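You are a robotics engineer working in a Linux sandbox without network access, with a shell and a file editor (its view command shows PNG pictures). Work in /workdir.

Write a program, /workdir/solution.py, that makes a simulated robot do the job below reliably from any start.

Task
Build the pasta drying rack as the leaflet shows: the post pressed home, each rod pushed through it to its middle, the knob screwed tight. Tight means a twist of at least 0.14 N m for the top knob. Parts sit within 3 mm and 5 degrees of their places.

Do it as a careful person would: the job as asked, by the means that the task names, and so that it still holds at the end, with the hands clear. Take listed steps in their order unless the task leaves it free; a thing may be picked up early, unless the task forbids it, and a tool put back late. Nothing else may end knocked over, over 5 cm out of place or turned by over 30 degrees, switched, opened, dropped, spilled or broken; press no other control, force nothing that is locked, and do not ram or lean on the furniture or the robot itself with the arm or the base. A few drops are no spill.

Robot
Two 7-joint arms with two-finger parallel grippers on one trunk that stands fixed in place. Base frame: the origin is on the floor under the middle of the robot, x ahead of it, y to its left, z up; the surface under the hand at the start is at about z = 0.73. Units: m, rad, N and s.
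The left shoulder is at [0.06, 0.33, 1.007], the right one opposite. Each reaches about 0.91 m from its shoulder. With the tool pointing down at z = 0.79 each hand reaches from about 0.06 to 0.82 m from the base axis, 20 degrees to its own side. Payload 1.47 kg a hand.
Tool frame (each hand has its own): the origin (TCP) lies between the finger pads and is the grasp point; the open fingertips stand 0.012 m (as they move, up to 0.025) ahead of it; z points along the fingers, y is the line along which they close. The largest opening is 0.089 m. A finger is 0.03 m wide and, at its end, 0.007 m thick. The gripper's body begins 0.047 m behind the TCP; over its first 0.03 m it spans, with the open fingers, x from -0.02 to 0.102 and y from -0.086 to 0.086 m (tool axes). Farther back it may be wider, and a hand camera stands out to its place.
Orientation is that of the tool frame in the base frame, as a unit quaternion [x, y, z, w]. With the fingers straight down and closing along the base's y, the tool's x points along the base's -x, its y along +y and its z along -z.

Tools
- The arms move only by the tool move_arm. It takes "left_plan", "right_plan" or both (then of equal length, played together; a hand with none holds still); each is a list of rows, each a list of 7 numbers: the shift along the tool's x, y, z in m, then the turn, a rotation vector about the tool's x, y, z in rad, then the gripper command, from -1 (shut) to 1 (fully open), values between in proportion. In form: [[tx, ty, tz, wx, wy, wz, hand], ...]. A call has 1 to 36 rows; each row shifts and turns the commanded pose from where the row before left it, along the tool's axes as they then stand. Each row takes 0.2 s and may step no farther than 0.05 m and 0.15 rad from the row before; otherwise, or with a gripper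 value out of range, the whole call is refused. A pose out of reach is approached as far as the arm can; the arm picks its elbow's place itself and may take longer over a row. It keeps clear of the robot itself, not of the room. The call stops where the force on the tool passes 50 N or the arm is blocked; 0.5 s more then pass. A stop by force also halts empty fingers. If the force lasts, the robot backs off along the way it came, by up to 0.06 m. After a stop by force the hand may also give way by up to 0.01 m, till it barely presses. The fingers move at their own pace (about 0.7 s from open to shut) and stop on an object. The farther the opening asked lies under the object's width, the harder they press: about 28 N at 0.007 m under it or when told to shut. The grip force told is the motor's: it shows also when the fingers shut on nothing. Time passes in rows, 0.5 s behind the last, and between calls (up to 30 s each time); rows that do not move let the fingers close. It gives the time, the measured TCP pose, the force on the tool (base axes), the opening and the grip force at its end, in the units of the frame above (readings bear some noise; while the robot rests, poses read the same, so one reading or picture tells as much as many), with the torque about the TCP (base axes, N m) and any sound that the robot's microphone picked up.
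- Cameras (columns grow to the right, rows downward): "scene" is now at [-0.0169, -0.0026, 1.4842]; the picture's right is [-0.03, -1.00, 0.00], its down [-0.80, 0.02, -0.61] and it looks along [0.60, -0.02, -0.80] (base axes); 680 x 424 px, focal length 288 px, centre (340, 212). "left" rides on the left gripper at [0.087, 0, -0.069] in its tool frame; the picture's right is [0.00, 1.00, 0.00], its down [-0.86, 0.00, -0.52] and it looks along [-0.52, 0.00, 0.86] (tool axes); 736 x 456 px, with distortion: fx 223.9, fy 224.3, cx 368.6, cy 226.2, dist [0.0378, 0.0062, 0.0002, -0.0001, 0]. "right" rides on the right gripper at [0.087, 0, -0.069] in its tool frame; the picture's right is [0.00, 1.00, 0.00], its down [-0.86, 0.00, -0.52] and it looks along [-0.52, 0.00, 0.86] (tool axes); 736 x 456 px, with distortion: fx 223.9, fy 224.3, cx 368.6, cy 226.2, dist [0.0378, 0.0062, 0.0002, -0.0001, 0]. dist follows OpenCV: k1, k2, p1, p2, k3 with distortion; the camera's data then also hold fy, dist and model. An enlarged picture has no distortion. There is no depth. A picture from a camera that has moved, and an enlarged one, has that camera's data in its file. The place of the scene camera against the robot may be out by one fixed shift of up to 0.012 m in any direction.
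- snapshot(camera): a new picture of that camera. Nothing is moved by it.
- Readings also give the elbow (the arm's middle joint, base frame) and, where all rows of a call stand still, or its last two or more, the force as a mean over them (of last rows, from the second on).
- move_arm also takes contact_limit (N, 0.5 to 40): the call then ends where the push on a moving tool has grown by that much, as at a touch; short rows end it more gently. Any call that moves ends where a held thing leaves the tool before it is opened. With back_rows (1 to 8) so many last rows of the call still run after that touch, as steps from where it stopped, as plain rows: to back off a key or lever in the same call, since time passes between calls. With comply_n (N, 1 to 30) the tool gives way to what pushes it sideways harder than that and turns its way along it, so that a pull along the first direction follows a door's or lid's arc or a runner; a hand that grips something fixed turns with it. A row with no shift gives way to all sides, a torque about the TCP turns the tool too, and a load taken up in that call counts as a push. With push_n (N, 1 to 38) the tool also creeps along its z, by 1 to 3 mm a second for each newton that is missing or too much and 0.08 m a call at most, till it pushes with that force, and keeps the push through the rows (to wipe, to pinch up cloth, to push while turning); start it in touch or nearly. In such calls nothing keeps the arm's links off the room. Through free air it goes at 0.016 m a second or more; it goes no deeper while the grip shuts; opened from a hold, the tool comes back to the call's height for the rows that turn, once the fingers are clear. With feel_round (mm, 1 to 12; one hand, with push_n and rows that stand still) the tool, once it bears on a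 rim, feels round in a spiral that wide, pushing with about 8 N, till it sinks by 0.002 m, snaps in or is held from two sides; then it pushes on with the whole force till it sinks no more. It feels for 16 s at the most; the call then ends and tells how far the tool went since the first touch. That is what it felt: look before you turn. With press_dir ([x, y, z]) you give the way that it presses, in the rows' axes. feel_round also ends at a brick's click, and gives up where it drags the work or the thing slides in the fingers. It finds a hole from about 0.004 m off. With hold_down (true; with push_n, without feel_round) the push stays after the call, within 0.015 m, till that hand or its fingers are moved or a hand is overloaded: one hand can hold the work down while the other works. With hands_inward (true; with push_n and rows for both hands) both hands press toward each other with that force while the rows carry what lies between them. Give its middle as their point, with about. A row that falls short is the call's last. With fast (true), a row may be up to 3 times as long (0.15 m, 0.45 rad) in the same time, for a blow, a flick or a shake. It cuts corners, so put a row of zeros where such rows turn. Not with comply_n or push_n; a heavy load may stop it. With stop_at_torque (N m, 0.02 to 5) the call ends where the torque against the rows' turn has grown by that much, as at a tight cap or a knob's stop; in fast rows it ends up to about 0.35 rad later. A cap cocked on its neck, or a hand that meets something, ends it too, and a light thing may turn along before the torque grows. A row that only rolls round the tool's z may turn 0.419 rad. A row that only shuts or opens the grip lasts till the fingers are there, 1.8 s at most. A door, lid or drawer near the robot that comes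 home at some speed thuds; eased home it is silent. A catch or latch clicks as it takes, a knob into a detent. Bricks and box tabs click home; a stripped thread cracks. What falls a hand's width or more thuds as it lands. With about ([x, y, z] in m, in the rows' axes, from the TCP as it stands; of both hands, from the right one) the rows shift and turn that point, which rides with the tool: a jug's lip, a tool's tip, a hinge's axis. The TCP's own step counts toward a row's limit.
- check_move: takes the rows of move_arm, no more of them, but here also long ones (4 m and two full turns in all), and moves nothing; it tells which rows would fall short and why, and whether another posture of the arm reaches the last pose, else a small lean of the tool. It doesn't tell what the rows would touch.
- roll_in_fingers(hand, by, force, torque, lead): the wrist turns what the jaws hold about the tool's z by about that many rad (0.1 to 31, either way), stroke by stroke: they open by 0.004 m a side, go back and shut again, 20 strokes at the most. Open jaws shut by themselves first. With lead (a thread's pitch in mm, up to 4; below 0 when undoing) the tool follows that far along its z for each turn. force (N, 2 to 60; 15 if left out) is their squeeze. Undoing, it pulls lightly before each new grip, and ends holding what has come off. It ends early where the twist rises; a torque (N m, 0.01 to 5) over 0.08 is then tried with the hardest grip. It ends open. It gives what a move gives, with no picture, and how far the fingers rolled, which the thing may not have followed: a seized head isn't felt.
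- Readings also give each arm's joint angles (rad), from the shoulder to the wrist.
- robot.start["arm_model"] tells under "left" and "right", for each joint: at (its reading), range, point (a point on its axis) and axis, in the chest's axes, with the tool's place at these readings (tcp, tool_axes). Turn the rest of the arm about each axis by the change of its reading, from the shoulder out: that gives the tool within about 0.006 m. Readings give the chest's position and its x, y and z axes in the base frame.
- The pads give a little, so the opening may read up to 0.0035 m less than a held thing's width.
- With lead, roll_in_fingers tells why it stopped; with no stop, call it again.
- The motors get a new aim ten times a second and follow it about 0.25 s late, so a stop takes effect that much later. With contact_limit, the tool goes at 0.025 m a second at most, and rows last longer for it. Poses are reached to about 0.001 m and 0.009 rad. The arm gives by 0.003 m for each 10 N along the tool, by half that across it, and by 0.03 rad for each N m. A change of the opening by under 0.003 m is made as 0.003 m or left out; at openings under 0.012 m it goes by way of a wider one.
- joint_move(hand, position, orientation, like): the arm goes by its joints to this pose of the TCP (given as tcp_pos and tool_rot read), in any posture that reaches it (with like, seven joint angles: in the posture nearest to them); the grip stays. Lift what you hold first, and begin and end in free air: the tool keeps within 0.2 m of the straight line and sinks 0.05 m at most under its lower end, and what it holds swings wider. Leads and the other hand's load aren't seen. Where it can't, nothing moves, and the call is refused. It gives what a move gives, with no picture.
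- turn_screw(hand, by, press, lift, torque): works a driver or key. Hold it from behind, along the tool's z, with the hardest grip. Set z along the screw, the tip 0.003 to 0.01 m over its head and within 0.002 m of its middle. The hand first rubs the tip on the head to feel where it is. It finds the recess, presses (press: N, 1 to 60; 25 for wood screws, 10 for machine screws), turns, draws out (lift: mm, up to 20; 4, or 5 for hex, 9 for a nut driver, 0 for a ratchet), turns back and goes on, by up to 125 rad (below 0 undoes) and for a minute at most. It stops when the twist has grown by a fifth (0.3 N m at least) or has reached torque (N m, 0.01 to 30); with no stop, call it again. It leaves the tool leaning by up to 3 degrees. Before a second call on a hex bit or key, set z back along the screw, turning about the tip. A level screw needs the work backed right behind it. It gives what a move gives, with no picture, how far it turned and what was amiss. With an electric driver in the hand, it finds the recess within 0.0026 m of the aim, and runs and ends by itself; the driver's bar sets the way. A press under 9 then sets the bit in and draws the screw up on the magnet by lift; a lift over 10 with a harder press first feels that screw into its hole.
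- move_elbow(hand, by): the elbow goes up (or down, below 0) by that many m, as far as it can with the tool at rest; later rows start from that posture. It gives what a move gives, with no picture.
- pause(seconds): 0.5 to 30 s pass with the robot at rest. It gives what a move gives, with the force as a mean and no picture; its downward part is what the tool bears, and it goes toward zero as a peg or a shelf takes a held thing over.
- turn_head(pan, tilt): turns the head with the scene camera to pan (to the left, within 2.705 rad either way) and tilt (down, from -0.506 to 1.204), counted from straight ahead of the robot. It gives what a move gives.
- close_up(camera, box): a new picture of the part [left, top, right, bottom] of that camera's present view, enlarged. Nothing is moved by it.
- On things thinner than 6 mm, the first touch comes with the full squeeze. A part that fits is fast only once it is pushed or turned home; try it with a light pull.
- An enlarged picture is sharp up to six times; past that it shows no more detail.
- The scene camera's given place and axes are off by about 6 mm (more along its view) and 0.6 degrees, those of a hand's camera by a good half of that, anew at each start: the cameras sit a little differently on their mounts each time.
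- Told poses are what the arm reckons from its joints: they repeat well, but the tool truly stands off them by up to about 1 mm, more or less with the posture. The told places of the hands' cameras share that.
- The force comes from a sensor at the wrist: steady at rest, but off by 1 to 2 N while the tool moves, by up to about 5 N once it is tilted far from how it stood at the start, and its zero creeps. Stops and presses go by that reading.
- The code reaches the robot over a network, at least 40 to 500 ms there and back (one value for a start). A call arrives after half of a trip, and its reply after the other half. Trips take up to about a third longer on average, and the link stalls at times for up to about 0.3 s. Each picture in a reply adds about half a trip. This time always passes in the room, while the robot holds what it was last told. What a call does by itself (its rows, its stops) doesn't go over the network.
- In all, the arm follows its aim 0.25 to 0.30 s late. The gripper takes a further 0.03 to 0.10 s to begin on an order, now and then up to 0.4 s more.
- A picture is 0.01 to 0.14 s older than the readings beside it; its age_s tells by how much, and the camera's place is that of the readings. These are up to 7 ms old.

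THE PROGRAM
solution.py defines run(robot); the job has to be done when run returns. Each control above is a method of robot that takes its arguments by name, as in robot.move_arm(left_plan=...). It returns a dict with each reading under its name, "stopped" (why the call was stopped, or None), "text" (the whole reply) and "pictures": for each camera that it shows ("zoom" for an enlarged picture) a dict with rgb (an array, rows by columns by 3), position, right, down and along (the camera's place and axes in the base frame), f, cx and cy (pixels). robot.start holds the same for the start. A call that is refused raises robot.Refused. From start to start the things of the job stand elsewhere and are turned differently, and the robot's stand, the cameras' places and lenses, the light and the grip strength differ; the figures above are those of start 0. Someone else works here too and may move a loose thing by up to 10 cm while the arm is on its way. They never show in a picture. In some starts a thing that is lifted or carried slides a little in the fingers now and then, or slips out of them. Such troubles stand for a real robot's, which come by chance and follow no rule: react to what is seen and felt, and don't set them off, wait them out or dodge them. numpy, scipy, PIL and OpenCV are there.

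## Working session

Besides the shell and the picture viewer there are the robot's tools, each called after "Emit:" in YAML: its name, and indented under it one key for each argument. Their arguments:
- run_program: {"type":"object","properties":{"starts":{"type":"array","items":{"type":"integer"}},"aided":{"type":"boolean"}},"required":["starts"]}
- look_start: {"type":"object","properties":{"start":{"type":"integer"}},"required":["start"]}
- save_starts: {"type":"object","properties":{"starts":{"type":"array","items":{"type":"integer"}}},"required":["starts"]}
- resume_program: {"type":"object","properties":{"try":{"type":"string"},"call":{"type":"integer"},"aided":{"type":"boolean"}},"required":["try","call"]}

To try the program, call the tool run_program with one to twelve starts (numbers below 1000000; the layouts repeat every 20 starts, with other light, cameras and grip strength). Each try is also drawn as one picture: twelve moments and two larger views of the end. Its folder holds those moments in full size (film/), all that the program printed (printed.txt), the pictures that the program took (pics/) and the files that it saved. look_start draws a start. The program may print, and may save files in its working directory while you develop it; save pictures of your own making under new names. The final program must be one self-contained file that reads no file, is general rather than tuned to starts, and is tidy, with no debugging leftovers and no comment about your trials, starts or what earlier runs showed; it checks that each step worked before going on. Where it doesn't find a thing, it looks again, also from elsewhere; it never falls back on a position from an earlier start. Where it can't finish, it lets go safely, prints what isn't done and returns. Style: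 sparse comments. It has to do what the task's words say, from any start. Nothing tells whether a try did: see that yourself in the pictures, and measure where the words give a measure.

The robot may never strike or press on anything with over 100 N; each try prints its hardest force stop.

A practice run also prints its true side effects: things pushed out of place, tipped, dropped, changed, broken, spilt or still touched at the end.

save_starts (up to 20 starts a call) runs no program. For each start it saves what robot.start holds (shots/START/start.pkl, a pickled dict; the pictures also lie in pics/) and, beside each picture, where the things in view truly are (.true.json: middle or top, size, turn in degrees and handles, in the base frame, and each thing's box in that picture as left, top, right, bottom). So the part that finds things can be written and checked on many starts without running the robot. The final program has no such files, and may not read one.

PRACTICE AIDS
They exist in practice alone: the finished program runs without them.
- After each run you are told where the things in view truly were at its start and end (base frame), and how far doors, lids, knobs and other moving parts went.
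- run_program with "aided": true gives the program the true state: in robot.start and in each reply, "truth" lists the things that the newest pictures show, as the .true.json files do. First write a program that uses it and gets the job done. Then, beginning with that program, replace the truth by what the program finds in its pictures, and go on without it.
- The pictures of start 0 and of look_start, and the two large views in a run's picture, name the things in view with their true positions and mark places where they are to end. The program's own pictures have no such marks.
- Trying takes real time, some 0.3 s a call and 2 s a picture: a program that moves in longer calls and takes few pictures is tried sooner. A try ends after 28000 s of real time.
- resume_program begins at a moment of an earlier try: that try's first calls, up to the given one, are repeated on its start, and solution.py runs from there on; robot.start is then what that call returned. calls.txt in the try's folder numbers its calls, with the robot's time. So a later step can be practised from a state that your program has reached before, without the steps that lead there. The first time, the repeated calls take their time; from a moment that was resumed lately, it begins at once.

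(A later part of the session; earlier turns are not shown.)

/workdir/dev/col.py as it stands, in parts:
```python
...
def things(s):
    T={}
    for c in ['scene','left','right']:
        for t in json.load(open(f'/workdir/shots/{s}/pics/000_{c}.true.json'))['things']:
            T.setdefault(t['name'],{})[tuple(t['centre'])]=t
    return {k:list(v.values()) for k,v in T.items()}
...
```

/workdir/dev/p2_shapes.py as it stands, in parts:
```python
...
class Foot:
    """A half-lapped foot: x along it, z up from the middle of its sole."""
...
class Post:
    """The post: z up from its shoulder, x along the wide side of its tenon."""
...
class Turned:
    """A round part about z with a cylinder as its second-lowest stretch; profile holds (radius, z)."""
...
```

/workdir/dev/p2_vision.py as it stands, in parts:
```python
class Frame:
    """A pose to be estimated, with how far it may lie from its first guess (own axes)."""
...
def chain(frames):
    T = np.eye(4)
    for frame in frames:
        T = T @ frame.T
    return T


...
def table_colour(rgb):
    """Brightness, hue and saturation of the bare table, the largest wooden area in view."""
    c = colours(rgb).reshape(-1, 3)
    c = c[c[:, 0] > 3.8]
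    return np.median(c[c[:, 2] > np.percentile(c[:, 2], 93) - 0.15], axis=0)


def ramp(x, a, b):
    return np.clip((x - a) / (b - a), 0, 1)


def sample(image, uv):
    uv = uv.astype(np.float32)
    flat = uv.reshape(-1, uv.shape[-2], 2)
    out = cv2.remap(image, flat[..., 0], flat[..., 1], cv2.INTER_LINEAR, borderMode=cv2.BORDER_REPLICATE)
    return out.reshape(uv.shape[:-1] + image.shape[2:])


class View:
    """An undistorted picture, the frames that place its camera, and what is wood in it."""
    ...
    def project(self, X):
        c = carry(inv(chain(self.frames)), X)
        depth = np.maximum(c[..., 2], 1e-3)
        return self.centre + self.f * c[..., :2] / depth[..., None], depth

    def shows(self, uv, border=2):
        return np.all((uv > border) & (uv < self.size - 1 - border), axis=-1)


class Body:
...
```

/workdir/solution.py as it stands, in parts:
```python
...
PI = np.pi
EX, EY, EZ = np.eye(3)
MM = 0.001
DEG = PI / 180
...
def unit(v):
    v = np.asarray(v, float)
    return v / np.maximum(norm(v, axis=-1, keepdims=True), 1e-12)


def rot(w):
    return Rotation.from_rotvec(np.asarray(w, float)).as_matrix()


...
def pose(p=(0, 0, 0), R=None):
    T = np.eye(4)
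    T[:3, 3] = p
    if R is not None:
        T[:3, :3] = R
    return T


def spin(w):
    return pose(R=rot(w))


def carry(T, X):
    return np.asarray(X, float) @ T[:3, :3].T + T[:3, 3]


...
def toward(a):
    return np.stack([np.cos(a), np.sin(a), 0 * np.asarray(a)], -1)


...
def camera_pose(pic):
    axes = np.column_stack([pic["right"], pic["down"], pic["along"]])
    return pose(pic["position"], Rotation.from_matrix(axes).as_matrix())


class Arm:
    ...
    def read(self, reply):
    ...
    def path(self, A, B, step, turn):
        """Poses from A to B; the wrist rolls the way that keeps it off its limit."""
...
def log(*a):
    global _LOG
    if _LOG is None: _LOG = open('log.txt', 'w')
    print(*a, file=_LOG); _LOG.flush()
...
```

View /workdir/m.png

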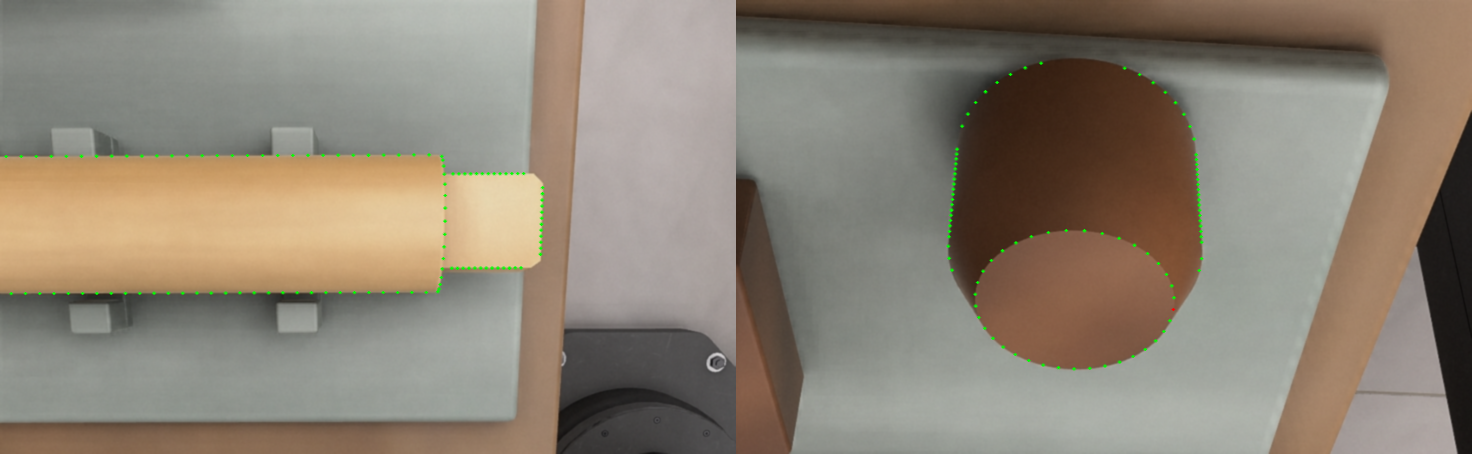

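```bash
cd /workdir
cat > dev/p1_geo.py <<'EOF'
# The kit's dimensions; FOOT, NOTCH, MORTISE and TENON are half-widths, then the height.
FOOT = (0.12, 0.023, 0.03)
FOOT_END, FOOT_FLAT, NOTCH, BEVEL = 0.018, 0.06, 0.0237, 0.002
MORTISE = (0.0126, 0.0076)
TENON, TENON_BEVEL = (0.012, 0.007, 0.0268), 0.0025
POST_RADIUS, POST_HEIGHT, STUD_HEIGHT = 0.018, 0.3, 0.013
HOLE_RADIUS = 0.0063
HOLES = [(0.1225 + 0.01954 * k, (100 + 20 * k) * DEG) for k in range(9)]
ROD_RADIUS, ROD_HALF = 0.006, 0.15
KNOB_RADIUS, KNOB_HEIGHT = 0.017, 0.03


EOF
cat > dev/p2_search.py <<'EOF'
LOWER, CROSS, POST = Foot(True), Foot(False), Post()
ROD = Turned("pale", [(0.004, -ROD_HALF), (ROD_RADIUS, 0.003 - ROD_HALF), (ROD_RADIUS, ROD_HALF - 0.003), (0.004, ROD_HALF)], 0.004)
KNOB = Turned("dark", [(0.0148, 0), (KNOB_RADIUS, 0.0033), (KNOB_RADIUS, 0.0217), (0.013, KNOB_HEIGHT)], 0.0015)
LYING = np.array([[0, 0, 1], [1, 0, 0], [0, 1, 0.0]])
CELL = 0.003
FLOOR_PLAN = np.stack(np.meshgrid(np.arange(0.12, 0.95, CELL), np.arange(-0.85, 0.85, CELL), indexing="ij"), -1)


def corners(shape, T):
    low, high = shape.box
    return carry(T, np.array(np.meshgrid(*zip(low, high))).reshape(3, -1).T)


def middle(shape, T):
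    return carry(T, shape.box.mean(0))


def at_height(z):
    return np.dstack([FLOOR_PLAN, np.full(FLOOR_PLAN.shape[:2], z)])


def overhead(view, name, z):
    """One of the view's maps, laid flat at height z."""
    uv, _ = view.project(at_height(z))
    return sample(view.maps[name], uv.clip(-9, 9999)) * view.shows(uv, 0)


def bars(plan, length, width, gap, count):
    """The best places for a bar in a flat map, as (score, place, angle)."""
    n = int((length / 2 + gap + 0.012) / CELL)
    x, y = np.mgrid[-n:n + 1, -n:n + 1] * CELL
    best, angles = np.zeros(plan.shape), np.zeros(plan.shape)
    for angle in np.arange(0, 180, 2 if length > width else 180) * DEG:
        u, v = np.abs(x * np.cos(angle) + y * np.sin(angle)), np.abs(y * np.cos(angle) - x * np.sin(angle))
        outside = np.maximum(u - length / 2, v - width / 2) if length > width else np.hypot(u, v) - width / 2
        core, rim = ramp(-outside, -CELL / 2, CELL / 2), (outside > gap) & (outside < gap + 0.009)
        score = cv2.filter2D(plan.astype(np.float32), -1, core / core.sum() - rim / rim.sum(), borderType=cv2.BORDER_CONSTANT)
        angles[score > best] = angle
        best = np.maximum(best, score)
    found = []
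    for _ in range(count):
        k = np.unravel_index(np.argmax(best), best.shape)
        found.append((best[k], FLOOR_PLAN[k], angles[k]))
        offset = (FLOOR_PLAN - FLOOR_PLAN[k]) @ rot(EZ * angles[k])[:2, :2]
        best[(np.abs(offset[..., 0]) < length * 0.7 + 0.01) & (np.abs(offset[..., 1]) < width * 0.8 + 0.006)] = 0
    return [item for item in found if item[0] > 0.3]


def guesses(view, shape, table_z, near=None, known=()):
    """Rough poses of parts of this shape that lie on the table in the view, best first."""
    length, width, gap, z, count = {LOWER: (0.24, 0.046, 0.006, 0.018, 3), CROSS: (0.24, 0.046, 0.006, 0.022, 3),
                                    POST: (0.32, 0.036, 0.006, 0.028, 2), ROD: (0.3, 0.012, 0.004, 0.024, 12),
                                    KNOB: (0.036, 0.036, 0.008, 0.02, 4)}[shape]
    plan = overhead(view, shape.wood, table_z + z)
    if near is not None:
        plan[norm(FLOOR_PLAN - near[:2], axis=2) > 0.16 + length / 2] = 0
    cells = np.nonzero(plan > 0.05)
    plan[tuple(np.array(cells)[:, hidden_by_parts(view, at_height(table_z + z)[cells], known)])] = 0
    poses = []
    for _, (x, y), angle in bars(plan, length, width, gap, count):
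        R = rot(EZ * angle) @ (LYING if shape in (POST, ROD) else np.eye(3))
        poses.append(pose(np.array([x, y, table_z + z]) - R @ shape.box.mean(0), R))
    return poses


def hidden_by_parts(view, X, bodies):
    """Which points appear at or next to one of the bodies."""
    mask = np.zeros(view.size[::-1], np.uint8)
    for body in bodies:
        uv, depth = view.project(corners(body.shape, body.T))
        if depth.min() > 0.01:
            cv2.fillConvexPoly(mask, cv2.convexHull(uv.clip(-9999, 9999).astype(np.int32)), 1)
    mask = cv2.dilate(mask, np.ones((5, 5), np.uint8))
    u, v = np.clip(view.project(X)[0], 0, view.size - 1).astype(int).T
    return mask[v, u] > 0


def hole_darkness(views, T):
    """How much darker than their rims the post's holes look, were it at T."""
    total = []
    for view in views:
        eye = chain(view.frames)[:3, 3]
        for height, angle in HOLES:
            for out in (toward(angle), -toward(angle)):
                spot = carry(T, out * POST_RADIUS + EZ * (height + np.array([0, 0.003, -0.003, 0.0098, -0.0098]))[:, None])
                uv, _ = view.project(spot)
                square = unit(eye - spot[0]) @ T[:3, :3] @ out
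                if square > 0.4 and view.shows(uv).all():
                    bright = sample(view.maps["bright"], uv)
                    total.append(square * np.clip(bright[3:].max() - bright[:3].mean(), 0, 0.8))
    return sum(total) / (len(total) + 2)


def fit_lying(views, shape, T, reach=10 * MM):
    """Fits a part that lies loose, from a rough pose. Gives its pose and how well it matches."""
    def attempt(start, span, turn):
        pivot = pose(shape.box.mean(0))
        body = Body(shape, Frame(start @ pivot, 0.012, turn), Frame(inv(pivot)))
        for view in views:
            view.frames[0].T = view.frames[0].prior.copy()
        match = fit([(view, [body]) for view in views], span)[shape]
        return body.T, match

    if shape is POST:
        T = attempt(T, reach, [0.06, 0.06, 0])[0]
        ends = [T, T @ pose(EZ * (POST_HEIGHT - TENON[2]), rot(EX * PI)), T @ pose(EZ * POST_HEIGHT, rot(EX * PI))]
        options = [E @ pose(EZ * slide, rot(EZ * roll)) for E in ends
                   for slide in (-0.012, -0.006, 0, 0.006, 0.012) for roll in np.arange(0, PI, 12 * DEG)]
        return attempt(max(options, key=lambda option: hole_darkness(views, option)), 5 * MM, [0.03, 0.03, 0.15])
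    if shape is ROD:
        return attempt(T, min(reach, 7 * MM), [0.04, 0.04, 0])
    if shape is KNOB:
        pivot = pose(shape.box.mean(0))
        tips = [0 * EZ] + [toward(a) * 0.4 for a in np.arange(6) * PI / 3]
        results = []
        for tip in tips:
            results.append(attempt(T @ pivot @ spin(tip) @ inv(pivot), reach, [0.2, 0.2, 0]))
            if results[-1][1] > 0.8:
                break
        return max(results, key=lambda result: result[1])
    results = [attempt(T, reach, [0.1, 0.05, 0.08])]
    for roll in (0.17, -0.17):
        if results[-1][1] < 0.85:
            results.append(attempt(results[0][0] @ spin(EX * roll), 4 * MM, [0.1, 0.05, 0.08]))
    return max(results, key=lambda result: result[1])


EOF
cat > dev/t3.py <<'EOF'
import pickle,time,json
for f in ['p1_base','p1_geo','p2_vision','p2_shapes','p2_search','draw']: exec(open(f'/workdir/dev/{f}.py').read())
np.set_printoptions(precision=3,suppress=True,linewidth=200)
import sys; sys.path.insert(0,'/workdir/dev')
from col import things
def undist(p):
    p=dict(p)
    if 'dist' in p:
        K=np.array([[p['f'],0,p['cx']],[0,p['fy'],p['cy']],[0,0,1]]);K2=K.copy();K2[1,1]=p['f']
        p['rgb']=cv2.undistort(p['rgb'],K,p['dist'],None,K2)
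    return p
for s in range(20):
    st=pickle.load(open(f'/workdir/shots/{s}/start.pkl','rb'));T=things(s);out=''
    for c in['scene','right']:
        p=undist(st['pictures'][c]);v=View(p,[Frame(camera_pose(p),0.005,0.01)],table_colour(p['rgb']))
        out+=' | '+c
        for sh,n in[(LOWER,'lower rack foot'),(CROSS,'notched cross foot'),(POST,'drilled post'),(KNOB,'top knob')]:
            t=time.time();g=guesses(v,sh,0.73);d=[norm(middle(sh,G)[:2]-T[n][0]['centre'][:2]) for G in g]
            out+=' %d/%d:%3.0f'%(np.argmin(d),len(d),min(d)*1000) if d else ' ------'
    p=undist(st['pictures']['left']);v=View(p,[Frame(camera_pose(p),0.005,0.01)],table_colour(p['rgb']))
    g=guesses(v,ROD,0.73)
    print(s,out,len(g),[int(1000*min(norm(G[:2,3]-t['centre'][:2]) for t in T['drying rod'])) for G in g])
EOF
time python3 dev/t3.py
```

```text
0  | scene 0/2: 13 1/2: 18 0/2: 11 0/4: 13 | right 0/2:  2 1/2: 11 0/2: 19 0/4:  4 11 [1, 1, 1, 1, 1, 2, 2, 1, 2, 476, 425]
1  | scene 0/2: 12 1/2:  3 0/2:  9 0/4:  7 | right 0/2:  0 1/2: 14 0/2: 16 0/4:  1 11 [1, 1, 1, 3, 1, 1, 1, 2, 1, 504, 433]
2  | scene 0/2:  6 1/2: 11 0/2: 30 0/4: 15 | right 1/2:  4 0/2:  4 0/2: 20 0/4:  6 11 [4, 0, 4, 3, 4, 3, 3, 4, 3, 471, 417]
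3  | scene 1/2:  8 0/2: 11 0/2: 44 0/4: 26 | right 1/2:  6 0/2: 12 0/2:  8 0/4:  3 10 [2, 2, 2, 2, 4, 5, 5, 2, 2, 504]
4  | scene 1/2:  6 0/2: 11 0/2: 27 0/4:  4 | right 1/2:  9 0/2: 10 0/2: 12 0/4:  4 9 [7, 7, 7, 7, 7, 7, 10, 10, 7]
5  | scene 1/2: 18 0/2: 22 0/2:295 0/4: 26 | right 0/2: 10 1/2: 11 0/2:  7 0/4:  6 11 [3, 3, 3, 2, 3, 5, 3, 1, 1, 475, 429]
6  | scene 1/2: 23 0/2: 22 0/2: 16 0/4: 15 | right 0/2:  1 1/2:  3 0/2:  3 0/4:  9 10 [6, 3, 4, 6, 1, 0, 3, 3, 0, 435]
7  | scene 1/2: 11 0/2:  8 0/2: 12 0/4:  8 | right 0/2:  7 1/2: 48 0/1: 10 3/4:274 11 [5, 4, 5, 5, 5, 5, 5, 5, 5, 446, 504]
8  | scene 1/2:  4 0/2:  3 0/2:  4 0/4:  5 | right 1/2: 12 0/2:  4 0/2: 10 0/4:  5 11 [1, 1, 1, 2, 2, 2, 4, 1, 4, 465, 422]
9  | scene 0/2: 11 1/2: 18 0/2: 26 0/4: 15 | right 0/2:  4 1/2:  6 0/2: 12 0/4:  4 12 [5, 3, 5, 3, 5, 5, 5, 5, 4, 418, 479, 444]
10  | scene 1/3: 21 0/3: 31 0/2: 22 0/4: 35 | right 0/3:  4 1/3: 21 0/2: 26 0/4:  4 11 [4, 4, 4, 4, 4, 4, 5, 4, 4, 473, 428]
11  | scene 0/3: 15 1/3: 13 0/2: 17 0/4: 14 | right 0/3:  3 1/3: 10 0/2:  9 0/4:  1 11 [1, 3, 3, 1, 3, 3, 3, 3, 3, 473, 428]
12  | scene 1/2: 18 0/2: 26 0/2: 20 0/4: 27 | right 1/2:  5 0/2: 10 0/2: 18 0/4:  5 11 [5, 5, 5, 7, 5, 2, 5, 2, 4, 474, 425]
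13  | scene 0/2: 18 1/2: 25 0/2: 26 1/4: 12 | right 0/2:  9 1/2: 50 0/2: 16 0/4:  1 11 [5, 4, 4, 4, 4, 4, 4, 5, 4, 424, 505]
14  | scene 0/2:  8 1/2:  9 0/2: 25 0/4: 13 | right 0/2:  5 1/2:  9 0/2: 15 0/4:  3 11 [3, 3, 1, 3, 3, 1, 3, 1, 3, 467, 419]
15  | scene 1/2: 13 0/2:  9 0/2: 23 1/4: 15 | right 1/2:  8 0/2: 11 0/2: 15 0/4:  4 11 [5, 5, 5, 8, 5, 4, 5, 3, 1, 466, 419]
16  | scene 1/2: 10 0/2: 20 0/2: 17 0/4: 16 | right 0/2:  4 1/2:  5 0/2: 11 0/4:  6 9 [5, 5, 7, 9, 5, 5, 5, 7, 88]
17  | scene 1/2: 12 0/2: 16 0/2: 12 0/4: 14 | right 0/2:  4 1/2:  6 0/2: 15 0/4:  5 11 [4, 4, 4, 4, 2, 1, 4, 1, 1, 426, 491]
18  | scene 1/2: 14 0/2:  8 0/2:  9 0/4: 15 | right 0/2:  8 1/2: 11 0/2: 11 0/4: 10 11 [9, 8, 8, 10, 12, 9, 9, 6, 7, 393, 454]
19  | scene 1/2:  6 0/2:  6 0/2: 18 0/4: 11 | right 1/2:  4 0/2:  4 0/2: 22 0/4:  0 9 [7, 4, 4, 7, 4, 4, 5, 4, 6]
real	1m38.203s
user	1m38.172s
sys	0m0.320s
```

```bash
cd /workdir && ls -la . dev runs && cat dev/p1_base.py dev/p1_geo.py
```

```text
.:
total 596
drwxr-xr-x  7 agent agent   4096 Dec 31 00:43 .
drwxr-xr-x 22 root  root    4096 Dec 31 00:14 ..
drwxr-xr-x  2 agent agent   4096 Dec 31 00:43 dev
-rw-r--r--  1 agent agent 558510 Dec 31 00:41 m.png
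-rw-r--r--  1 agent agent    520 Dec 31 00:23 mont.py
drwxr-xr-x  2 agent agent   4096 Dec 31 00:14 pics
drwxr-xr-x  6 agent agent   4096 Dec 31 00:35 runs
drwxr-xr-x 22 agent agent   4096 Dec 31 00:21 shots
-rw-r--r--  1 agent agent   9416 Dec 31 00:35 solution.py
drwxr-xr-x  3 agent agent   4096 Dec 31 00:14 start0

dev:
total 96
drwxr-xr-x 2 agent agent 4096 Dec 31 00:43 .
drwxr-xr-x 7 agent agent 4096 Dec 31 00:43 ..
-rw-r--r-- 1 agent agent 1585 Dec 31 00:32 col.py
-rw-r--r-- 1 agent agent 1897 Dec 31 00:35 dbg0.py
-rw-r--r-- 1 agent agent 1106 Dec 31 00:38 draw.py
-rw-r--r-- 1 agent agent  951 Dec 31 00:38 g1.py
-rw-r--r-- 1 agent agent 1166 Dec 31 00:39 g2.py
-rw-r--r-- 1 agent agent 2405 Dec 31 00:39 g3.py
-rw-r--r-- 1 agent agent 2355 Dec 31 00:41 g4.py
-rw-r--r-- 1 agent agent 2334 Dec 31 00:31 kin.py
-rw-r--r-- 1 agent agent 2650 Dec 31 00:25 lib0.py
-rw-r--r-- 1 agent agent 1576 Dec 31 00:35 p1_base.py
-rw-r--r-- 1 agent agent  486 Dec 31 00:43 p1_geo.py
-rw-r--r-- 1 agent agent 6231 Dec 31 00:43 p2_search.py
-rw-r--r-- 1 agent agent 7060 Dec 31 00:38 p2_shapes.py
-rw-r--r-- 1 agent agent 8743 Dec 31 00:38 p2_vision.py
-rw-r--r-- 1 agent agent 3942 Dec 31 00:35 p3_arm.py
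-rw-r--r-- 1 agent agent  919 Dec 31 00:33 t1.py
-rw-r--r-- 1 agent agent 1793 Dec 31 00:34 t2.py
-rw-r--r-- 1 agent agent 1295 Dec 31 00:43 t3.py

runs:
total 24
drwxr-xr-x 6 agent agent 4096 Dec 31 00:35 .
drwxr-xr-x 7 agent agent 4096 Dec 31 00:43 ..
drwxr-xr-x 4 agent agent 4096 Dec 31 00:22 002_start7
drwxr-xr-x 4 agent agent 4096 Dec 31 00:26 003_start7
drwxr-xr-x 4 agent agent 4096 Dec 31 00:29 004_start7
drwxr-xr-x 4 agent agent 4096 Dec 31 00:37 005_start7
"""Builds the pasta drying rack: feet, post, nine rods, knob."""
import cv2
import numpy as np
from numpy.linalg import inv, norm
from scipy.spatial.transform import Rotation

PI = np.pi
EX, EY, EZ = np.eye(3)
MM = 0.001
DEG = PI / 180
FULL_OPENING = 0.089


class Trouble(Exception):
    """A step didn't work out."""


def unit(v):
    v = np.asarray(v, float)
    return v / np.maximum(norm(v, axis=-1, keepdims=True), 1e-12)


def rot(w):
    return Rotation.from_rotvec(np.asarray(w, float)).as_matrix()


def rotvec(R):
    return Rotation.from_matrix(R).as_rotvec()


def pose(p=(0, 0, 0), R=None):
    T = np.eye(4)
    T[:3, 3] = p
    if R is not None:
        T[:3, :3] = R
    return T


def spin(w):
    return pose(R=rot(w))


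def carry(T, X):
    return np.asarray(X, float) @ T[:3, :3].T + T[:3, 3]


def wrap(a, period=2 * PI):
    return (a + period / 2) % period - period / 2


def heading(v):
    return np.arctan2(v[1], v[0])


def toward(a):
    return np.stack([np.cos(a), np.sin(a), 0 * np.asarray(a)], -1)


def down(azimuth, lean=0.0):
    """Fingers down with the camera toward azimuth; lean tips the wrist to the camera's side."""
    return rot(EZ * azimuth) @ rot(EY * lean) @ np.diag([1.0, -1.0, -1.0])


def between(a, b):
    """The least rotation vector that takes direction a to b."""
    axis = np.cross(a, b)
    return unit(axis) * np.arctan2(norm(axis), np.dot(a, b))


def camera_pose(pic):
    axes = np.column_stack([pic["right"], pic["down"], pic["along"]])
    return pose(pic["position"], Rotation.from_matrix(axes).as_matrix())


# The kit's dimensions; FOOT, NOTCH, MORTISE and TENON are half-widths, then the height.
FOOT = (0.12, 0.023, 0.03)
FOOT_END, FOOT_FLAT, NOTCH, BEVEL = 0.018, 0.06, 0.0237, 0.002
MORTISE = (0.0126, 0.0076)
TENON, TENON_BEVEL = (0.012, 0.007, 0.0268), 0.0025
POST_RADIUS, POST_HEIGHT, STUD_HEIGHT = 0.018, 0.3, 0.013
HOLE_RADIUS = 0.0063
HOLES = [(0.1225 + 0.01954 * k, (100 + 20 * k) * DEG) for k in range(9)]
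ROD_RADIUS, ROD_HALF = 0.006, 0.15
KNOB_RADIUS, KNOB_HEIGHT = 0.017, 0.03
```

```bash
cd /workdir && cat dev/p2_vision.py dev/p2_shapes.py
```

```text
class Frame:
    """A pose to be estimated, with how far it may lie from its first guess (own axes)."""

    def __init__(self, T, shift=0.0, turn=0.0):
        self.T, self.prior = T.copy(), T.copy()
        self.slack = np.r_[np.broadcast_to(shift, 3), np.broadcast_to(turn, 3)].astype(float)


def chain(frames):
    T = np.eye(4)
    for frame in frames:
        T = T @ frame.T
    return T


def colours(rgb):
    log = np.log(cv2.GaussianBlur(rgb.astype(np.float32), (0, 0), 0.8) + 4)
    red, yellow = log[..., 0] - log[..., 1], log[..., 1] - log[..., 2]
    return np.dstack([log.mean(2), red - yellow, red + yellow])


def table_colour(rgb):
    """Brightness, hue and saturation of the bare table, the largest wooden area in view."""
    c = colours(rgb).reshape(-1, 3)
    c = c[c[:, 0] > 3.8]
    return np.median(c[c[:, 2] > np.percentile(c[:, 2], 93) - 0.15], axis=0)


def ramp(x, a, b):
    return np.clip((x - a) / (b - a), 0, 1)


def sample(image, uv):
    uv = uv.astype(np.float32)
    flat = uv.reshape(-1, uv.shape[-2], 2)
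    out = cv2.remap(image, flat[..., 0], flat[..., 1], cv2.INTER_LINEAR, borderMode=cv2.BORDER_REPLICATE)
    return out.reshape(uv.shape[:-1] + image.shape[2:])


class View:
    """An undistorted picture, the frames that place its camera, and what is wood in it."""

    def __init__(self, pic, frames, table, hands=()):
        self.frames, self.hands = frames, list(hands)
        self.f, self.centre = pic["f"], np.array([pic["cx"], pic["cy"]])
        self.size = np.array(pic["rgb"].shape[1::-1])
        self.rgb = cv2.GaussianBlur(pic["rgb"].astype(np.float32), (0, 0), 0.7)
        bright, hue, sat = np.moveaxis(colours(pic["rgb"]) - table.astype(np.float32), 2, 0)
        wood = ramp(sat, -0.26, -0.16)
        dark = ramp(hue + 0.12 * np.clip(sat - 0.05, 0, 0.4) + 0.04 * np.clip(-bright - 0.3, 0, 0.7), 0.025, 0.06)
        self.maps = {"dark": wood * dark, "pale": wood * ramp(-hue, 0.035, 0.07), "wood": wood, "bright": bright}

    def project(self, X):
        c = carry(inv(chain(self.frames)), X)
        depth = np.maximum(c[..., 2], 1e-3)
        return self.centre + self.f * c[..., :2] / depth[..., None], depth

    def shows(self, uv, border=2):
        return np.all((uv > border) & (uv < self.size - 1 - border), axis=-1)


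class Body:
    def __init__(self, shape, *frames):
        self.shape, self.frames = shape, frames

    @property
    def T(self):
        return chain(self.frames)


def hidden(X, eye, bodies):
    """Which of the points X can't be seen from eye."""
    ray = eye - X
    length = norm(ray, axis=1, keepdims=True)
    out = np.zeros(len(X), bool)
    for body in bodies:
        back = inv(body.T)
        start, way = carry(back, X), (ray / length) @ back[:3, :3].T
        low, high = body.shape.box
        with np.errstate(divide="ignore", invalid="ignore"):
            t = np.stack([(low - start) / way, (high - start) / way])
        near = np.maximum(np.nanmax(t.min(0), axis=1), 1.5 * MM)
        far = np.minimum(np.nanmin(t.max(0), axis=1), length[:, 0] - 0.02)
        k = np.flatnonzero((far > near) & ~out)
        t = near[k, None] + (far - near)[k, None] * np.linspace(0.02, 0.98, 20)
        out[k] = body.shape.inside(start[k, None] + t[..., None] * way[k, None]).any(1)
    return out


def find_edges(view, body, blockers, reach, rough):
    """Looks across the body's expected edges, within reach (m), for the real ones."""
    T, eye = body.T, chain(view.frames)[:3, 3]
    P, along, outward, outline = body.shape.edges(carry(inv(T), eye))
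    X = carry(T, P)
    uv, depth = view.project(X)
    keep = view.shows(uv, 4) & (depth > 0.03) & (outline | (not rough))
    keep[keep] = ~hidden(X[keep], eye, blockers)
    tangent = view.project(X + along @ T[:3, :3].T * 1e-4)[0] - uv
    keep &= norm(tangent, axis=1) > 0.1e-4 * view.f / depth
    if keep.sum() < 3:
        return None
    P, X, uv, depth, tangent = P[keep], X[keep], uv[keep], depth[keep], unit(tangent[keep])
    normal = tangent[:, ::-1] * [1, -1]
    side = view.project(X + outward[keep] @ T[:3, :3].T * 1e-4)[0] - uv
    normal *= np.where(np.sum(side * normal, 1) < 0, -1, 1)[:, None]
    scale = view.f / depth
    span = np.maximum(reach * scale, 2.5)
    stride = np.maximum(span / 12, 0.5)
    across = np.arange(-18, 19) * stride[:, None]
    breadth = np.clip(0.5 * MM * scale, 0.7, 2.0)[:, None, None] * np.linspace(-1.5, 1.5, 5)[:, None]
    spots = (uv[:, None, None] + breadth[..., None] * tangent[:, None, None]
             + across[:, None, :, None] * normal[:, None, None])
    if rough:
        line = sample(view.maps[body.shape.wood], spots).mean(1)
        total = np.cumsum(line, axis=1)
        mean = (total[:, 4:] - total[:, :-4]) / 4
        score = np.pad(mean[:, :-5] - mean[:, 5:], ((0, 0), (5, 4)))
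        least = 0.3
    else:
        line = sample(view.rgb, spots).mean(1)
        change = np.pad(line[:, 2:] - line[:, :-2], ((0, 0), (1, 1), (0, 0))) / (2 * stride[:, None, None])
        tone = unit(line + 4)
        shade = np.sum(change * tone, 2)
        tint = norm(change - shade[..., None] * tone, axis=2)
        score = np.hypot(shade, 3 * tint) / (norm(line.mean(1), axis=1, keepdims=True) + 20)
        least = 0.012
    peak = (score >= np.roll(score, 1, 1)) & (score > np.roll(score, -1, 1))
    peak &= (np.abs(across) <= span[:, None]) & view.shows(spots[:, 2])
    best = np.argmax(score * peak * np.exp(-0.7 * (across / span[:, None]) ** 2), axis=1).clip(1, 35)
    k = np.arange(len(best))
    a, b, c = score[k, best - 1], score[k, best], score[k, best + 1]
    offset = across[k, best] + stride * np.clip(0.5 * (a - c) / np.minimum(a - 2 * b + c, -1e-9), -1, 1)
    weight = peak[k, best] * ramp(b, least, 2.5 * least)
    return {"P": P, "uv": uv + offset[:, None] * normal, "normal": normal, "weight": weight, "scale": scale}


def residuals(view, body, edges):
    X = carry(body.T, edges["P"])
    uv, depth = view.project(X)
    return np.sum((uv - edges["uv"]) * edges["normal"], axis=1), X, uv, depth


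def improve(found, free, noise):
    """One robust Gauss-Newton step on all free frames."""
    slot = {id(frame): 6 * i for i, frame in enumerate(free)}
    slack = np.maximum(np.concatenate([frame.slack for frame in free]), 1e-6)
    drift = [inv(frame.prior) @ frame.T for frame in free]
    H = np.diag(slack ** -2)
    g = np.concatenate([np.r_[D[:3, 3], rotvec(D[:3, :3])] for D in drift]) / slack ** 2
    for view, body, edges in found:
        r, X, uv, depth = residuals(view, body, edges)
        n = edges["normal"]
        pull = np.column_stack([n * view.f, -np.sum(n * (uv - view.centre), 1)]) / depth[:, None]
        pull = pull @ chain(view.frames)[:3, :3].T
        J = np.zeros((len(r), len(g)))
        for frames, sign in ((body.frames, 1), (view.frames, -1)):
            T = np.eye(4)
            for frame in frames:
                T = T @ frame.T
                if id(frame) in slot:
                    twist = np.hstack([pull @ T[:3, :3], np.cross(X - T[:3, 3], pull) @ T[:3, :3]])
                    J[:, slot[id(frame)]:slot[id(frame)] + 6] += sign * twist
        sigma = np.hypot(0.5, noise * edges["scale"])
        w = edges["weight"] / (1 + (r / sigma / 1.5) ** 2) ** 2 / (2 * sigma) ** 2
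        H += J.T @ (J * w[:, None])
        g += J.T @ (w * r)
    step = -slack * np.linalg.solve(H * np.outer(slack, slack), g * slack)
    for frame in free:
        s = step[slot[id(frame)]:][:6]
        frame.T = frame.T @ pose(s[:3], rot(s[3:]))


def fit(scenes, reach=8 * MM):
    """Fits bodies to pictures; scenes holds (view, bodies). Gives the share of each shape's edges that was met."""
    frames = [f for view, bodies in scenes for part in [view, *bodies] for f in part.frames]
    free = list({id(f): f for f in frames if f.slack.any()}.values())
    stages = [(r, True) for r in reach * 0.6 ** np.r_[0, np.arange(8)] if r > 2 * MM]
    stages += [(r * MM, False) for r in (1.6, 1.2, 0.9, 0.7)]
    for span, rough in stages:
        found = [(view, body, find_edges(view, body, bodies + view.hands, span, rough))
                 for view, bodies in scenes for body in bodies]
        found = [item for item in found if item[2]]
        for noise in (0.6, 0.35, 0.2):
            improve(found, free, noise * span)
    tally = {}
    for view, body, edges in found:
        met = (np.abs(residuals(view, body, edges)[0]) < np.hypot(1.0, 0.5 * MM * edges["scale"])) & (edges["weight"] > 0.3)
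        tally[body.shape] = tally.get(body.shape, 0) + np.array([met.sum(), len(met)])
    return {body.shape: tally[body.shape][0] / (tally[body.shape][1] + 8) if body.shape in tally else 0.0
            for _, bodies in scenes for body in bodies}


def line_samples(a, b, n1, n2, gap):
    """Points on a straight edge between two faces with normals n1 and n2."""
    a, b = np.asarray(a, float), np.asarray(b, float)
    n = max(2, int(norm(b - a) / gap))
    P = a + (b - a) * ((np.arange(n) + 0.7) / (n + 0.4))[:, None]
    return np.stack(np.broadcast_arrays(P, unit(b - a), unit(n1), unit(n2)), 1)


def ring_samples(radius, z, slope1, slope2, n):
    """Points on a circle round z between two faces; slopes are the normals' elevations."""
    radial = toward((np.arange(n) + 0.5) * 2 * PI / n)
    normals = [radial * np.cos(s) + EZ * np.sin(s) for s in (slope1, slope2)]
    return np.stack([radial * radius + EZ * z, np.cross(EZ, radial), *normals], 1)


def facing(samples, eye):
    P, along, n1, n2 = np.moveaxis(samples, 1, 0)
    a, b = np.sum(unit(eye - P) * n1, 1), np.sum(unit(eye - P) * n2, 1)
    seen = (np.maximum(a, b) > 0.08) & (np.abs(a) + np.abs(b) > 0.1)
    return P[seen], along[seen], (n1 + n2)[seen], (np.minimum(a, b) < 0)[seen]


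def limbs(radius, heights, eye):
    """The two outlines of a cylinder round z."""
    half = np.arccos(min(radius / max(norm(eye[:2]), 1e-6), 1))
    radial = np.repeat(toward(heading(eye) + np.array([half, -half])), len(heights), axis=0)
    P = radial * radius + EZ * np.tile(heights, 2)[:, None]
    return P, 0 * P + EZ, radial, np.ones(len(P), bool)


def joined(*parts):
    return [np.concatenate(columns) for columns in zip(*parts)]


class Foot:
    """A half-lapped foot: x along it, z up from the middle of its sole."""
    wood = "dark"

    def __init__(self, notch_on_top):
        self.notch_on_top = notch_on_top
        L, W, H = FOOT
        self.box = np.array([[-L, -W, 0], [L, W, H]])
        if notch_on_top:
            half = [(L, 0), (L, FOOT_END), (FOOT_FLAT, H), (NOTCH + BEVEL, H), (NOTCH, H - BEVEL), (NOTCH, H / 2)]
            rim, (a, b) = H / 2, MORTISE
        else:
            half = [(NOTCH, H / 2), (NOTCH, 0), (L, 0), (L, FOOT_END), (FOOT_FLAT, H)]
            rim, (b, a) = H, MORTISE
        corners = np.array([(x, 0, z) for x, z in half] + [(-x, 0, z) for x, z in half[::-1]])
        normals = unit(np.cross(np.roll(corners, -1, 0) - corners, -EY))
        parts = []
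        for i, c in enumerate(corners):
            following = corners[(i + 1) % len(corners)]
            if norm(following - c) > 0.01:
                parts += [line_samples(c + s * W * EY, following + s * W * EY, normals[i], s * EY, 0.005) for s in (1, -1)]
            concave = abs(abs(c[0]) - NOTCH) + abs(c[2] - H / 2) < 1e-6
            if normals[i] @ normals[i - 1] < 0.5 and not concave:
                parts.append(line_samples(c - W * EY, c + W * EY, normals[i], normals[i - 1], 0.003))
        for s in (1, -1):
            parts.append(line_samples((s * a, -b, rim), (s * a, b, rim), EZ, -s * EX, 0.0015))
            parts.append(line_samples((-a, s * b, rim), (a, s * b, rim), EZ, -s * EY, 0.0015))
        self.samples = np.concatenate(parts)

    def edges(self, eye):
        P, along, outward, outline = facing(self.samples, eye)
        return P, along, outward, outline & (np.abs(P[:, 0]) > NOTCH + 2 * MM)

    def inside(self, P):
        x, y, z = np.abs(P[..., 0]), np.abs(P[..., 1]), P[..., 2]
        top = np.interp(x, [FOOT_FLAT, FOOT[0]], [FOOT[2], FOOT_END])
        notch = (x < NOTCH + 0.3 * MM) & ((z > FOOT[2] / 2 - 0.3 * MM) == self.notch_on_top)
        a, b = MORTISE if self.notch_on_top else MORTISE[::-1]
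        return (z < top - 0.2 * MM) & (z > 0) & (x < FOOT[0]) & (y < FOOT[1] - 0.2 * MM) & ~notch & ~((x < a) & (y < b))


class Post:
    """The post: z up from its shoulder, x along the wide side of its tenon."""
    wood = "pale"

    def __init__(self):
        R = POST_RADIUS
        self.box = np.array([[-R, -R, -TENON[2]], [R, R, POST_HEIGHT]])
        a, b, depth = TENON
        parts = [ring_samples(R, 0, 0, -PI / 2, 36), ring_samples(R, POST_HEIGHT, 0, PI / 2, 36)]
        for s in (1, -1):
            parts += [line_samples((s * a, t * b, -2 * MM), (s * a, t * b, 4 * MM - depth), s * EX, t * EY, 0.0015) for t in (1, -1)]
            parts.append(line_samples((TENON_BEVEL - a, s * b, -depth), (a - TENON_BEVEL, s * b, -depth), s * EY, -EZ, 0.0015))
        self.samples = np.concatenate(parts)
        t = (np.arange(20) + 0.5) * 2 * PI / 20
        side, up = HOLE_RADIUS * np.cos(t), HOLE_RADIUS * np.sin(t)
        out = np.sqrt(R ** 2 - side ** 2)
        rim = np.column_stack([out, side, up])
        rim = np.stack([rim, unit(np.column_stack([side * up / out, -up, side])), unit(rim * [1, 1, 0]), -unit(rim * [0, 1, 1])], 1)
        self.rims = np.concatenate([rim @ rot(EZ * (angle + flip)).T + np.outer([1, 0, 0, 0], EZ * height)
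                                    for height, angle in HOLES for flip in (0, PI)])

    def edges(self, eye):
        rims = self.rims[np.sum(unit(eye - self.rims[:, 0]) * self.rims[:, 2], 1) > 0.15]
        return joined(facing(self.samples, eye), limbs(POST_RADIUS, np.arange(0.003, POST_HEIGHT, 0.004), eye),
                      (rims[:, 0], rims[:, 1], rims[:, 3], np.zeros(len(rims), bool)))

    def inside(self, P):
        tenon = np.all(np.abs(P) < np.subtract(TENON, 0.2 * MM), axis=-1)
        return tenon | (norm(P[..., :2], axis=-1) < POST_RADIUS - 0.3 * MM) & (P[..., 2] > 0)


class Turned:
    """A round part about z with a cylinder as its second-lowest stretch; profile holds (radius, z)."""

    def __init__(self, wood, profile, gap):
        self.wood, self.profile, self.gap = wood, np.array(profile), gap
        r, z = self.profile.T
        self.box = np.array([[-r.max(), -r.max(), z[0]], [r.max(), r.max(), z[-1]]])
        slopes = np.r_[-PI / 2, np.arctan2(-np.diff(r), np.diff(z)), PI / 2]
        self.rings = [ring_samples(r[i], z[i], slopes[i], slopes[i + 1], int(r[i] / 0.00035)) for i in range(len(r))]

    def edges(self, eye):
        parts = [facing(ring, eye) for ring in self.rings]
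        parts[1:-1] = [[column[part[3]] for column in part] for part in parts[1:-1]]
        (radius, low), (_, high) = self.profile[1:3]
        return joined(*parts, limbs(radius, np.arange(low + self.gap / 2, high, self.gap), eye))

    def inside(self, P):
        r, z = self.profile.T
        return norm(P[..., :2], axis=-1) < np.interp(P[..., 2], z, r, 0, 0) - 0.3 * MM


class Gripper:
    """What a gripper hides, in its tool frame."""
    box = np.array([[-0.05, -0.09, -0.3], [0.05, 0.09, 0.027]])

    def __init__(self, opening):
        self.half = opening / 2
        self.tip = fingertip(opening)

    def inside(self, P):
        x, y, z = np.abs(P[..., 0]), np.abs(P[..., 1]) - self.half, P[..., 2] - self.tip
        finger = (x < 0.018) & (y > -0.002) & (y < 0.012 + 0.6 * np.clip(-z - 0.025, 0, 0.06)) & (z < 0.002)
        return finger | (P[..., 2] < -0.044) & (x < 0.034 + 0.3 * (-0.044 - P[..., 2])) & (np.abs(P[..., 1]) < 0.06)


def fingertip(opening):
    """How far the fingertips stand ahead of the TCP."""
    return 0.025 - 0.013 * (opening / FULL_OPENING) ** 2
```

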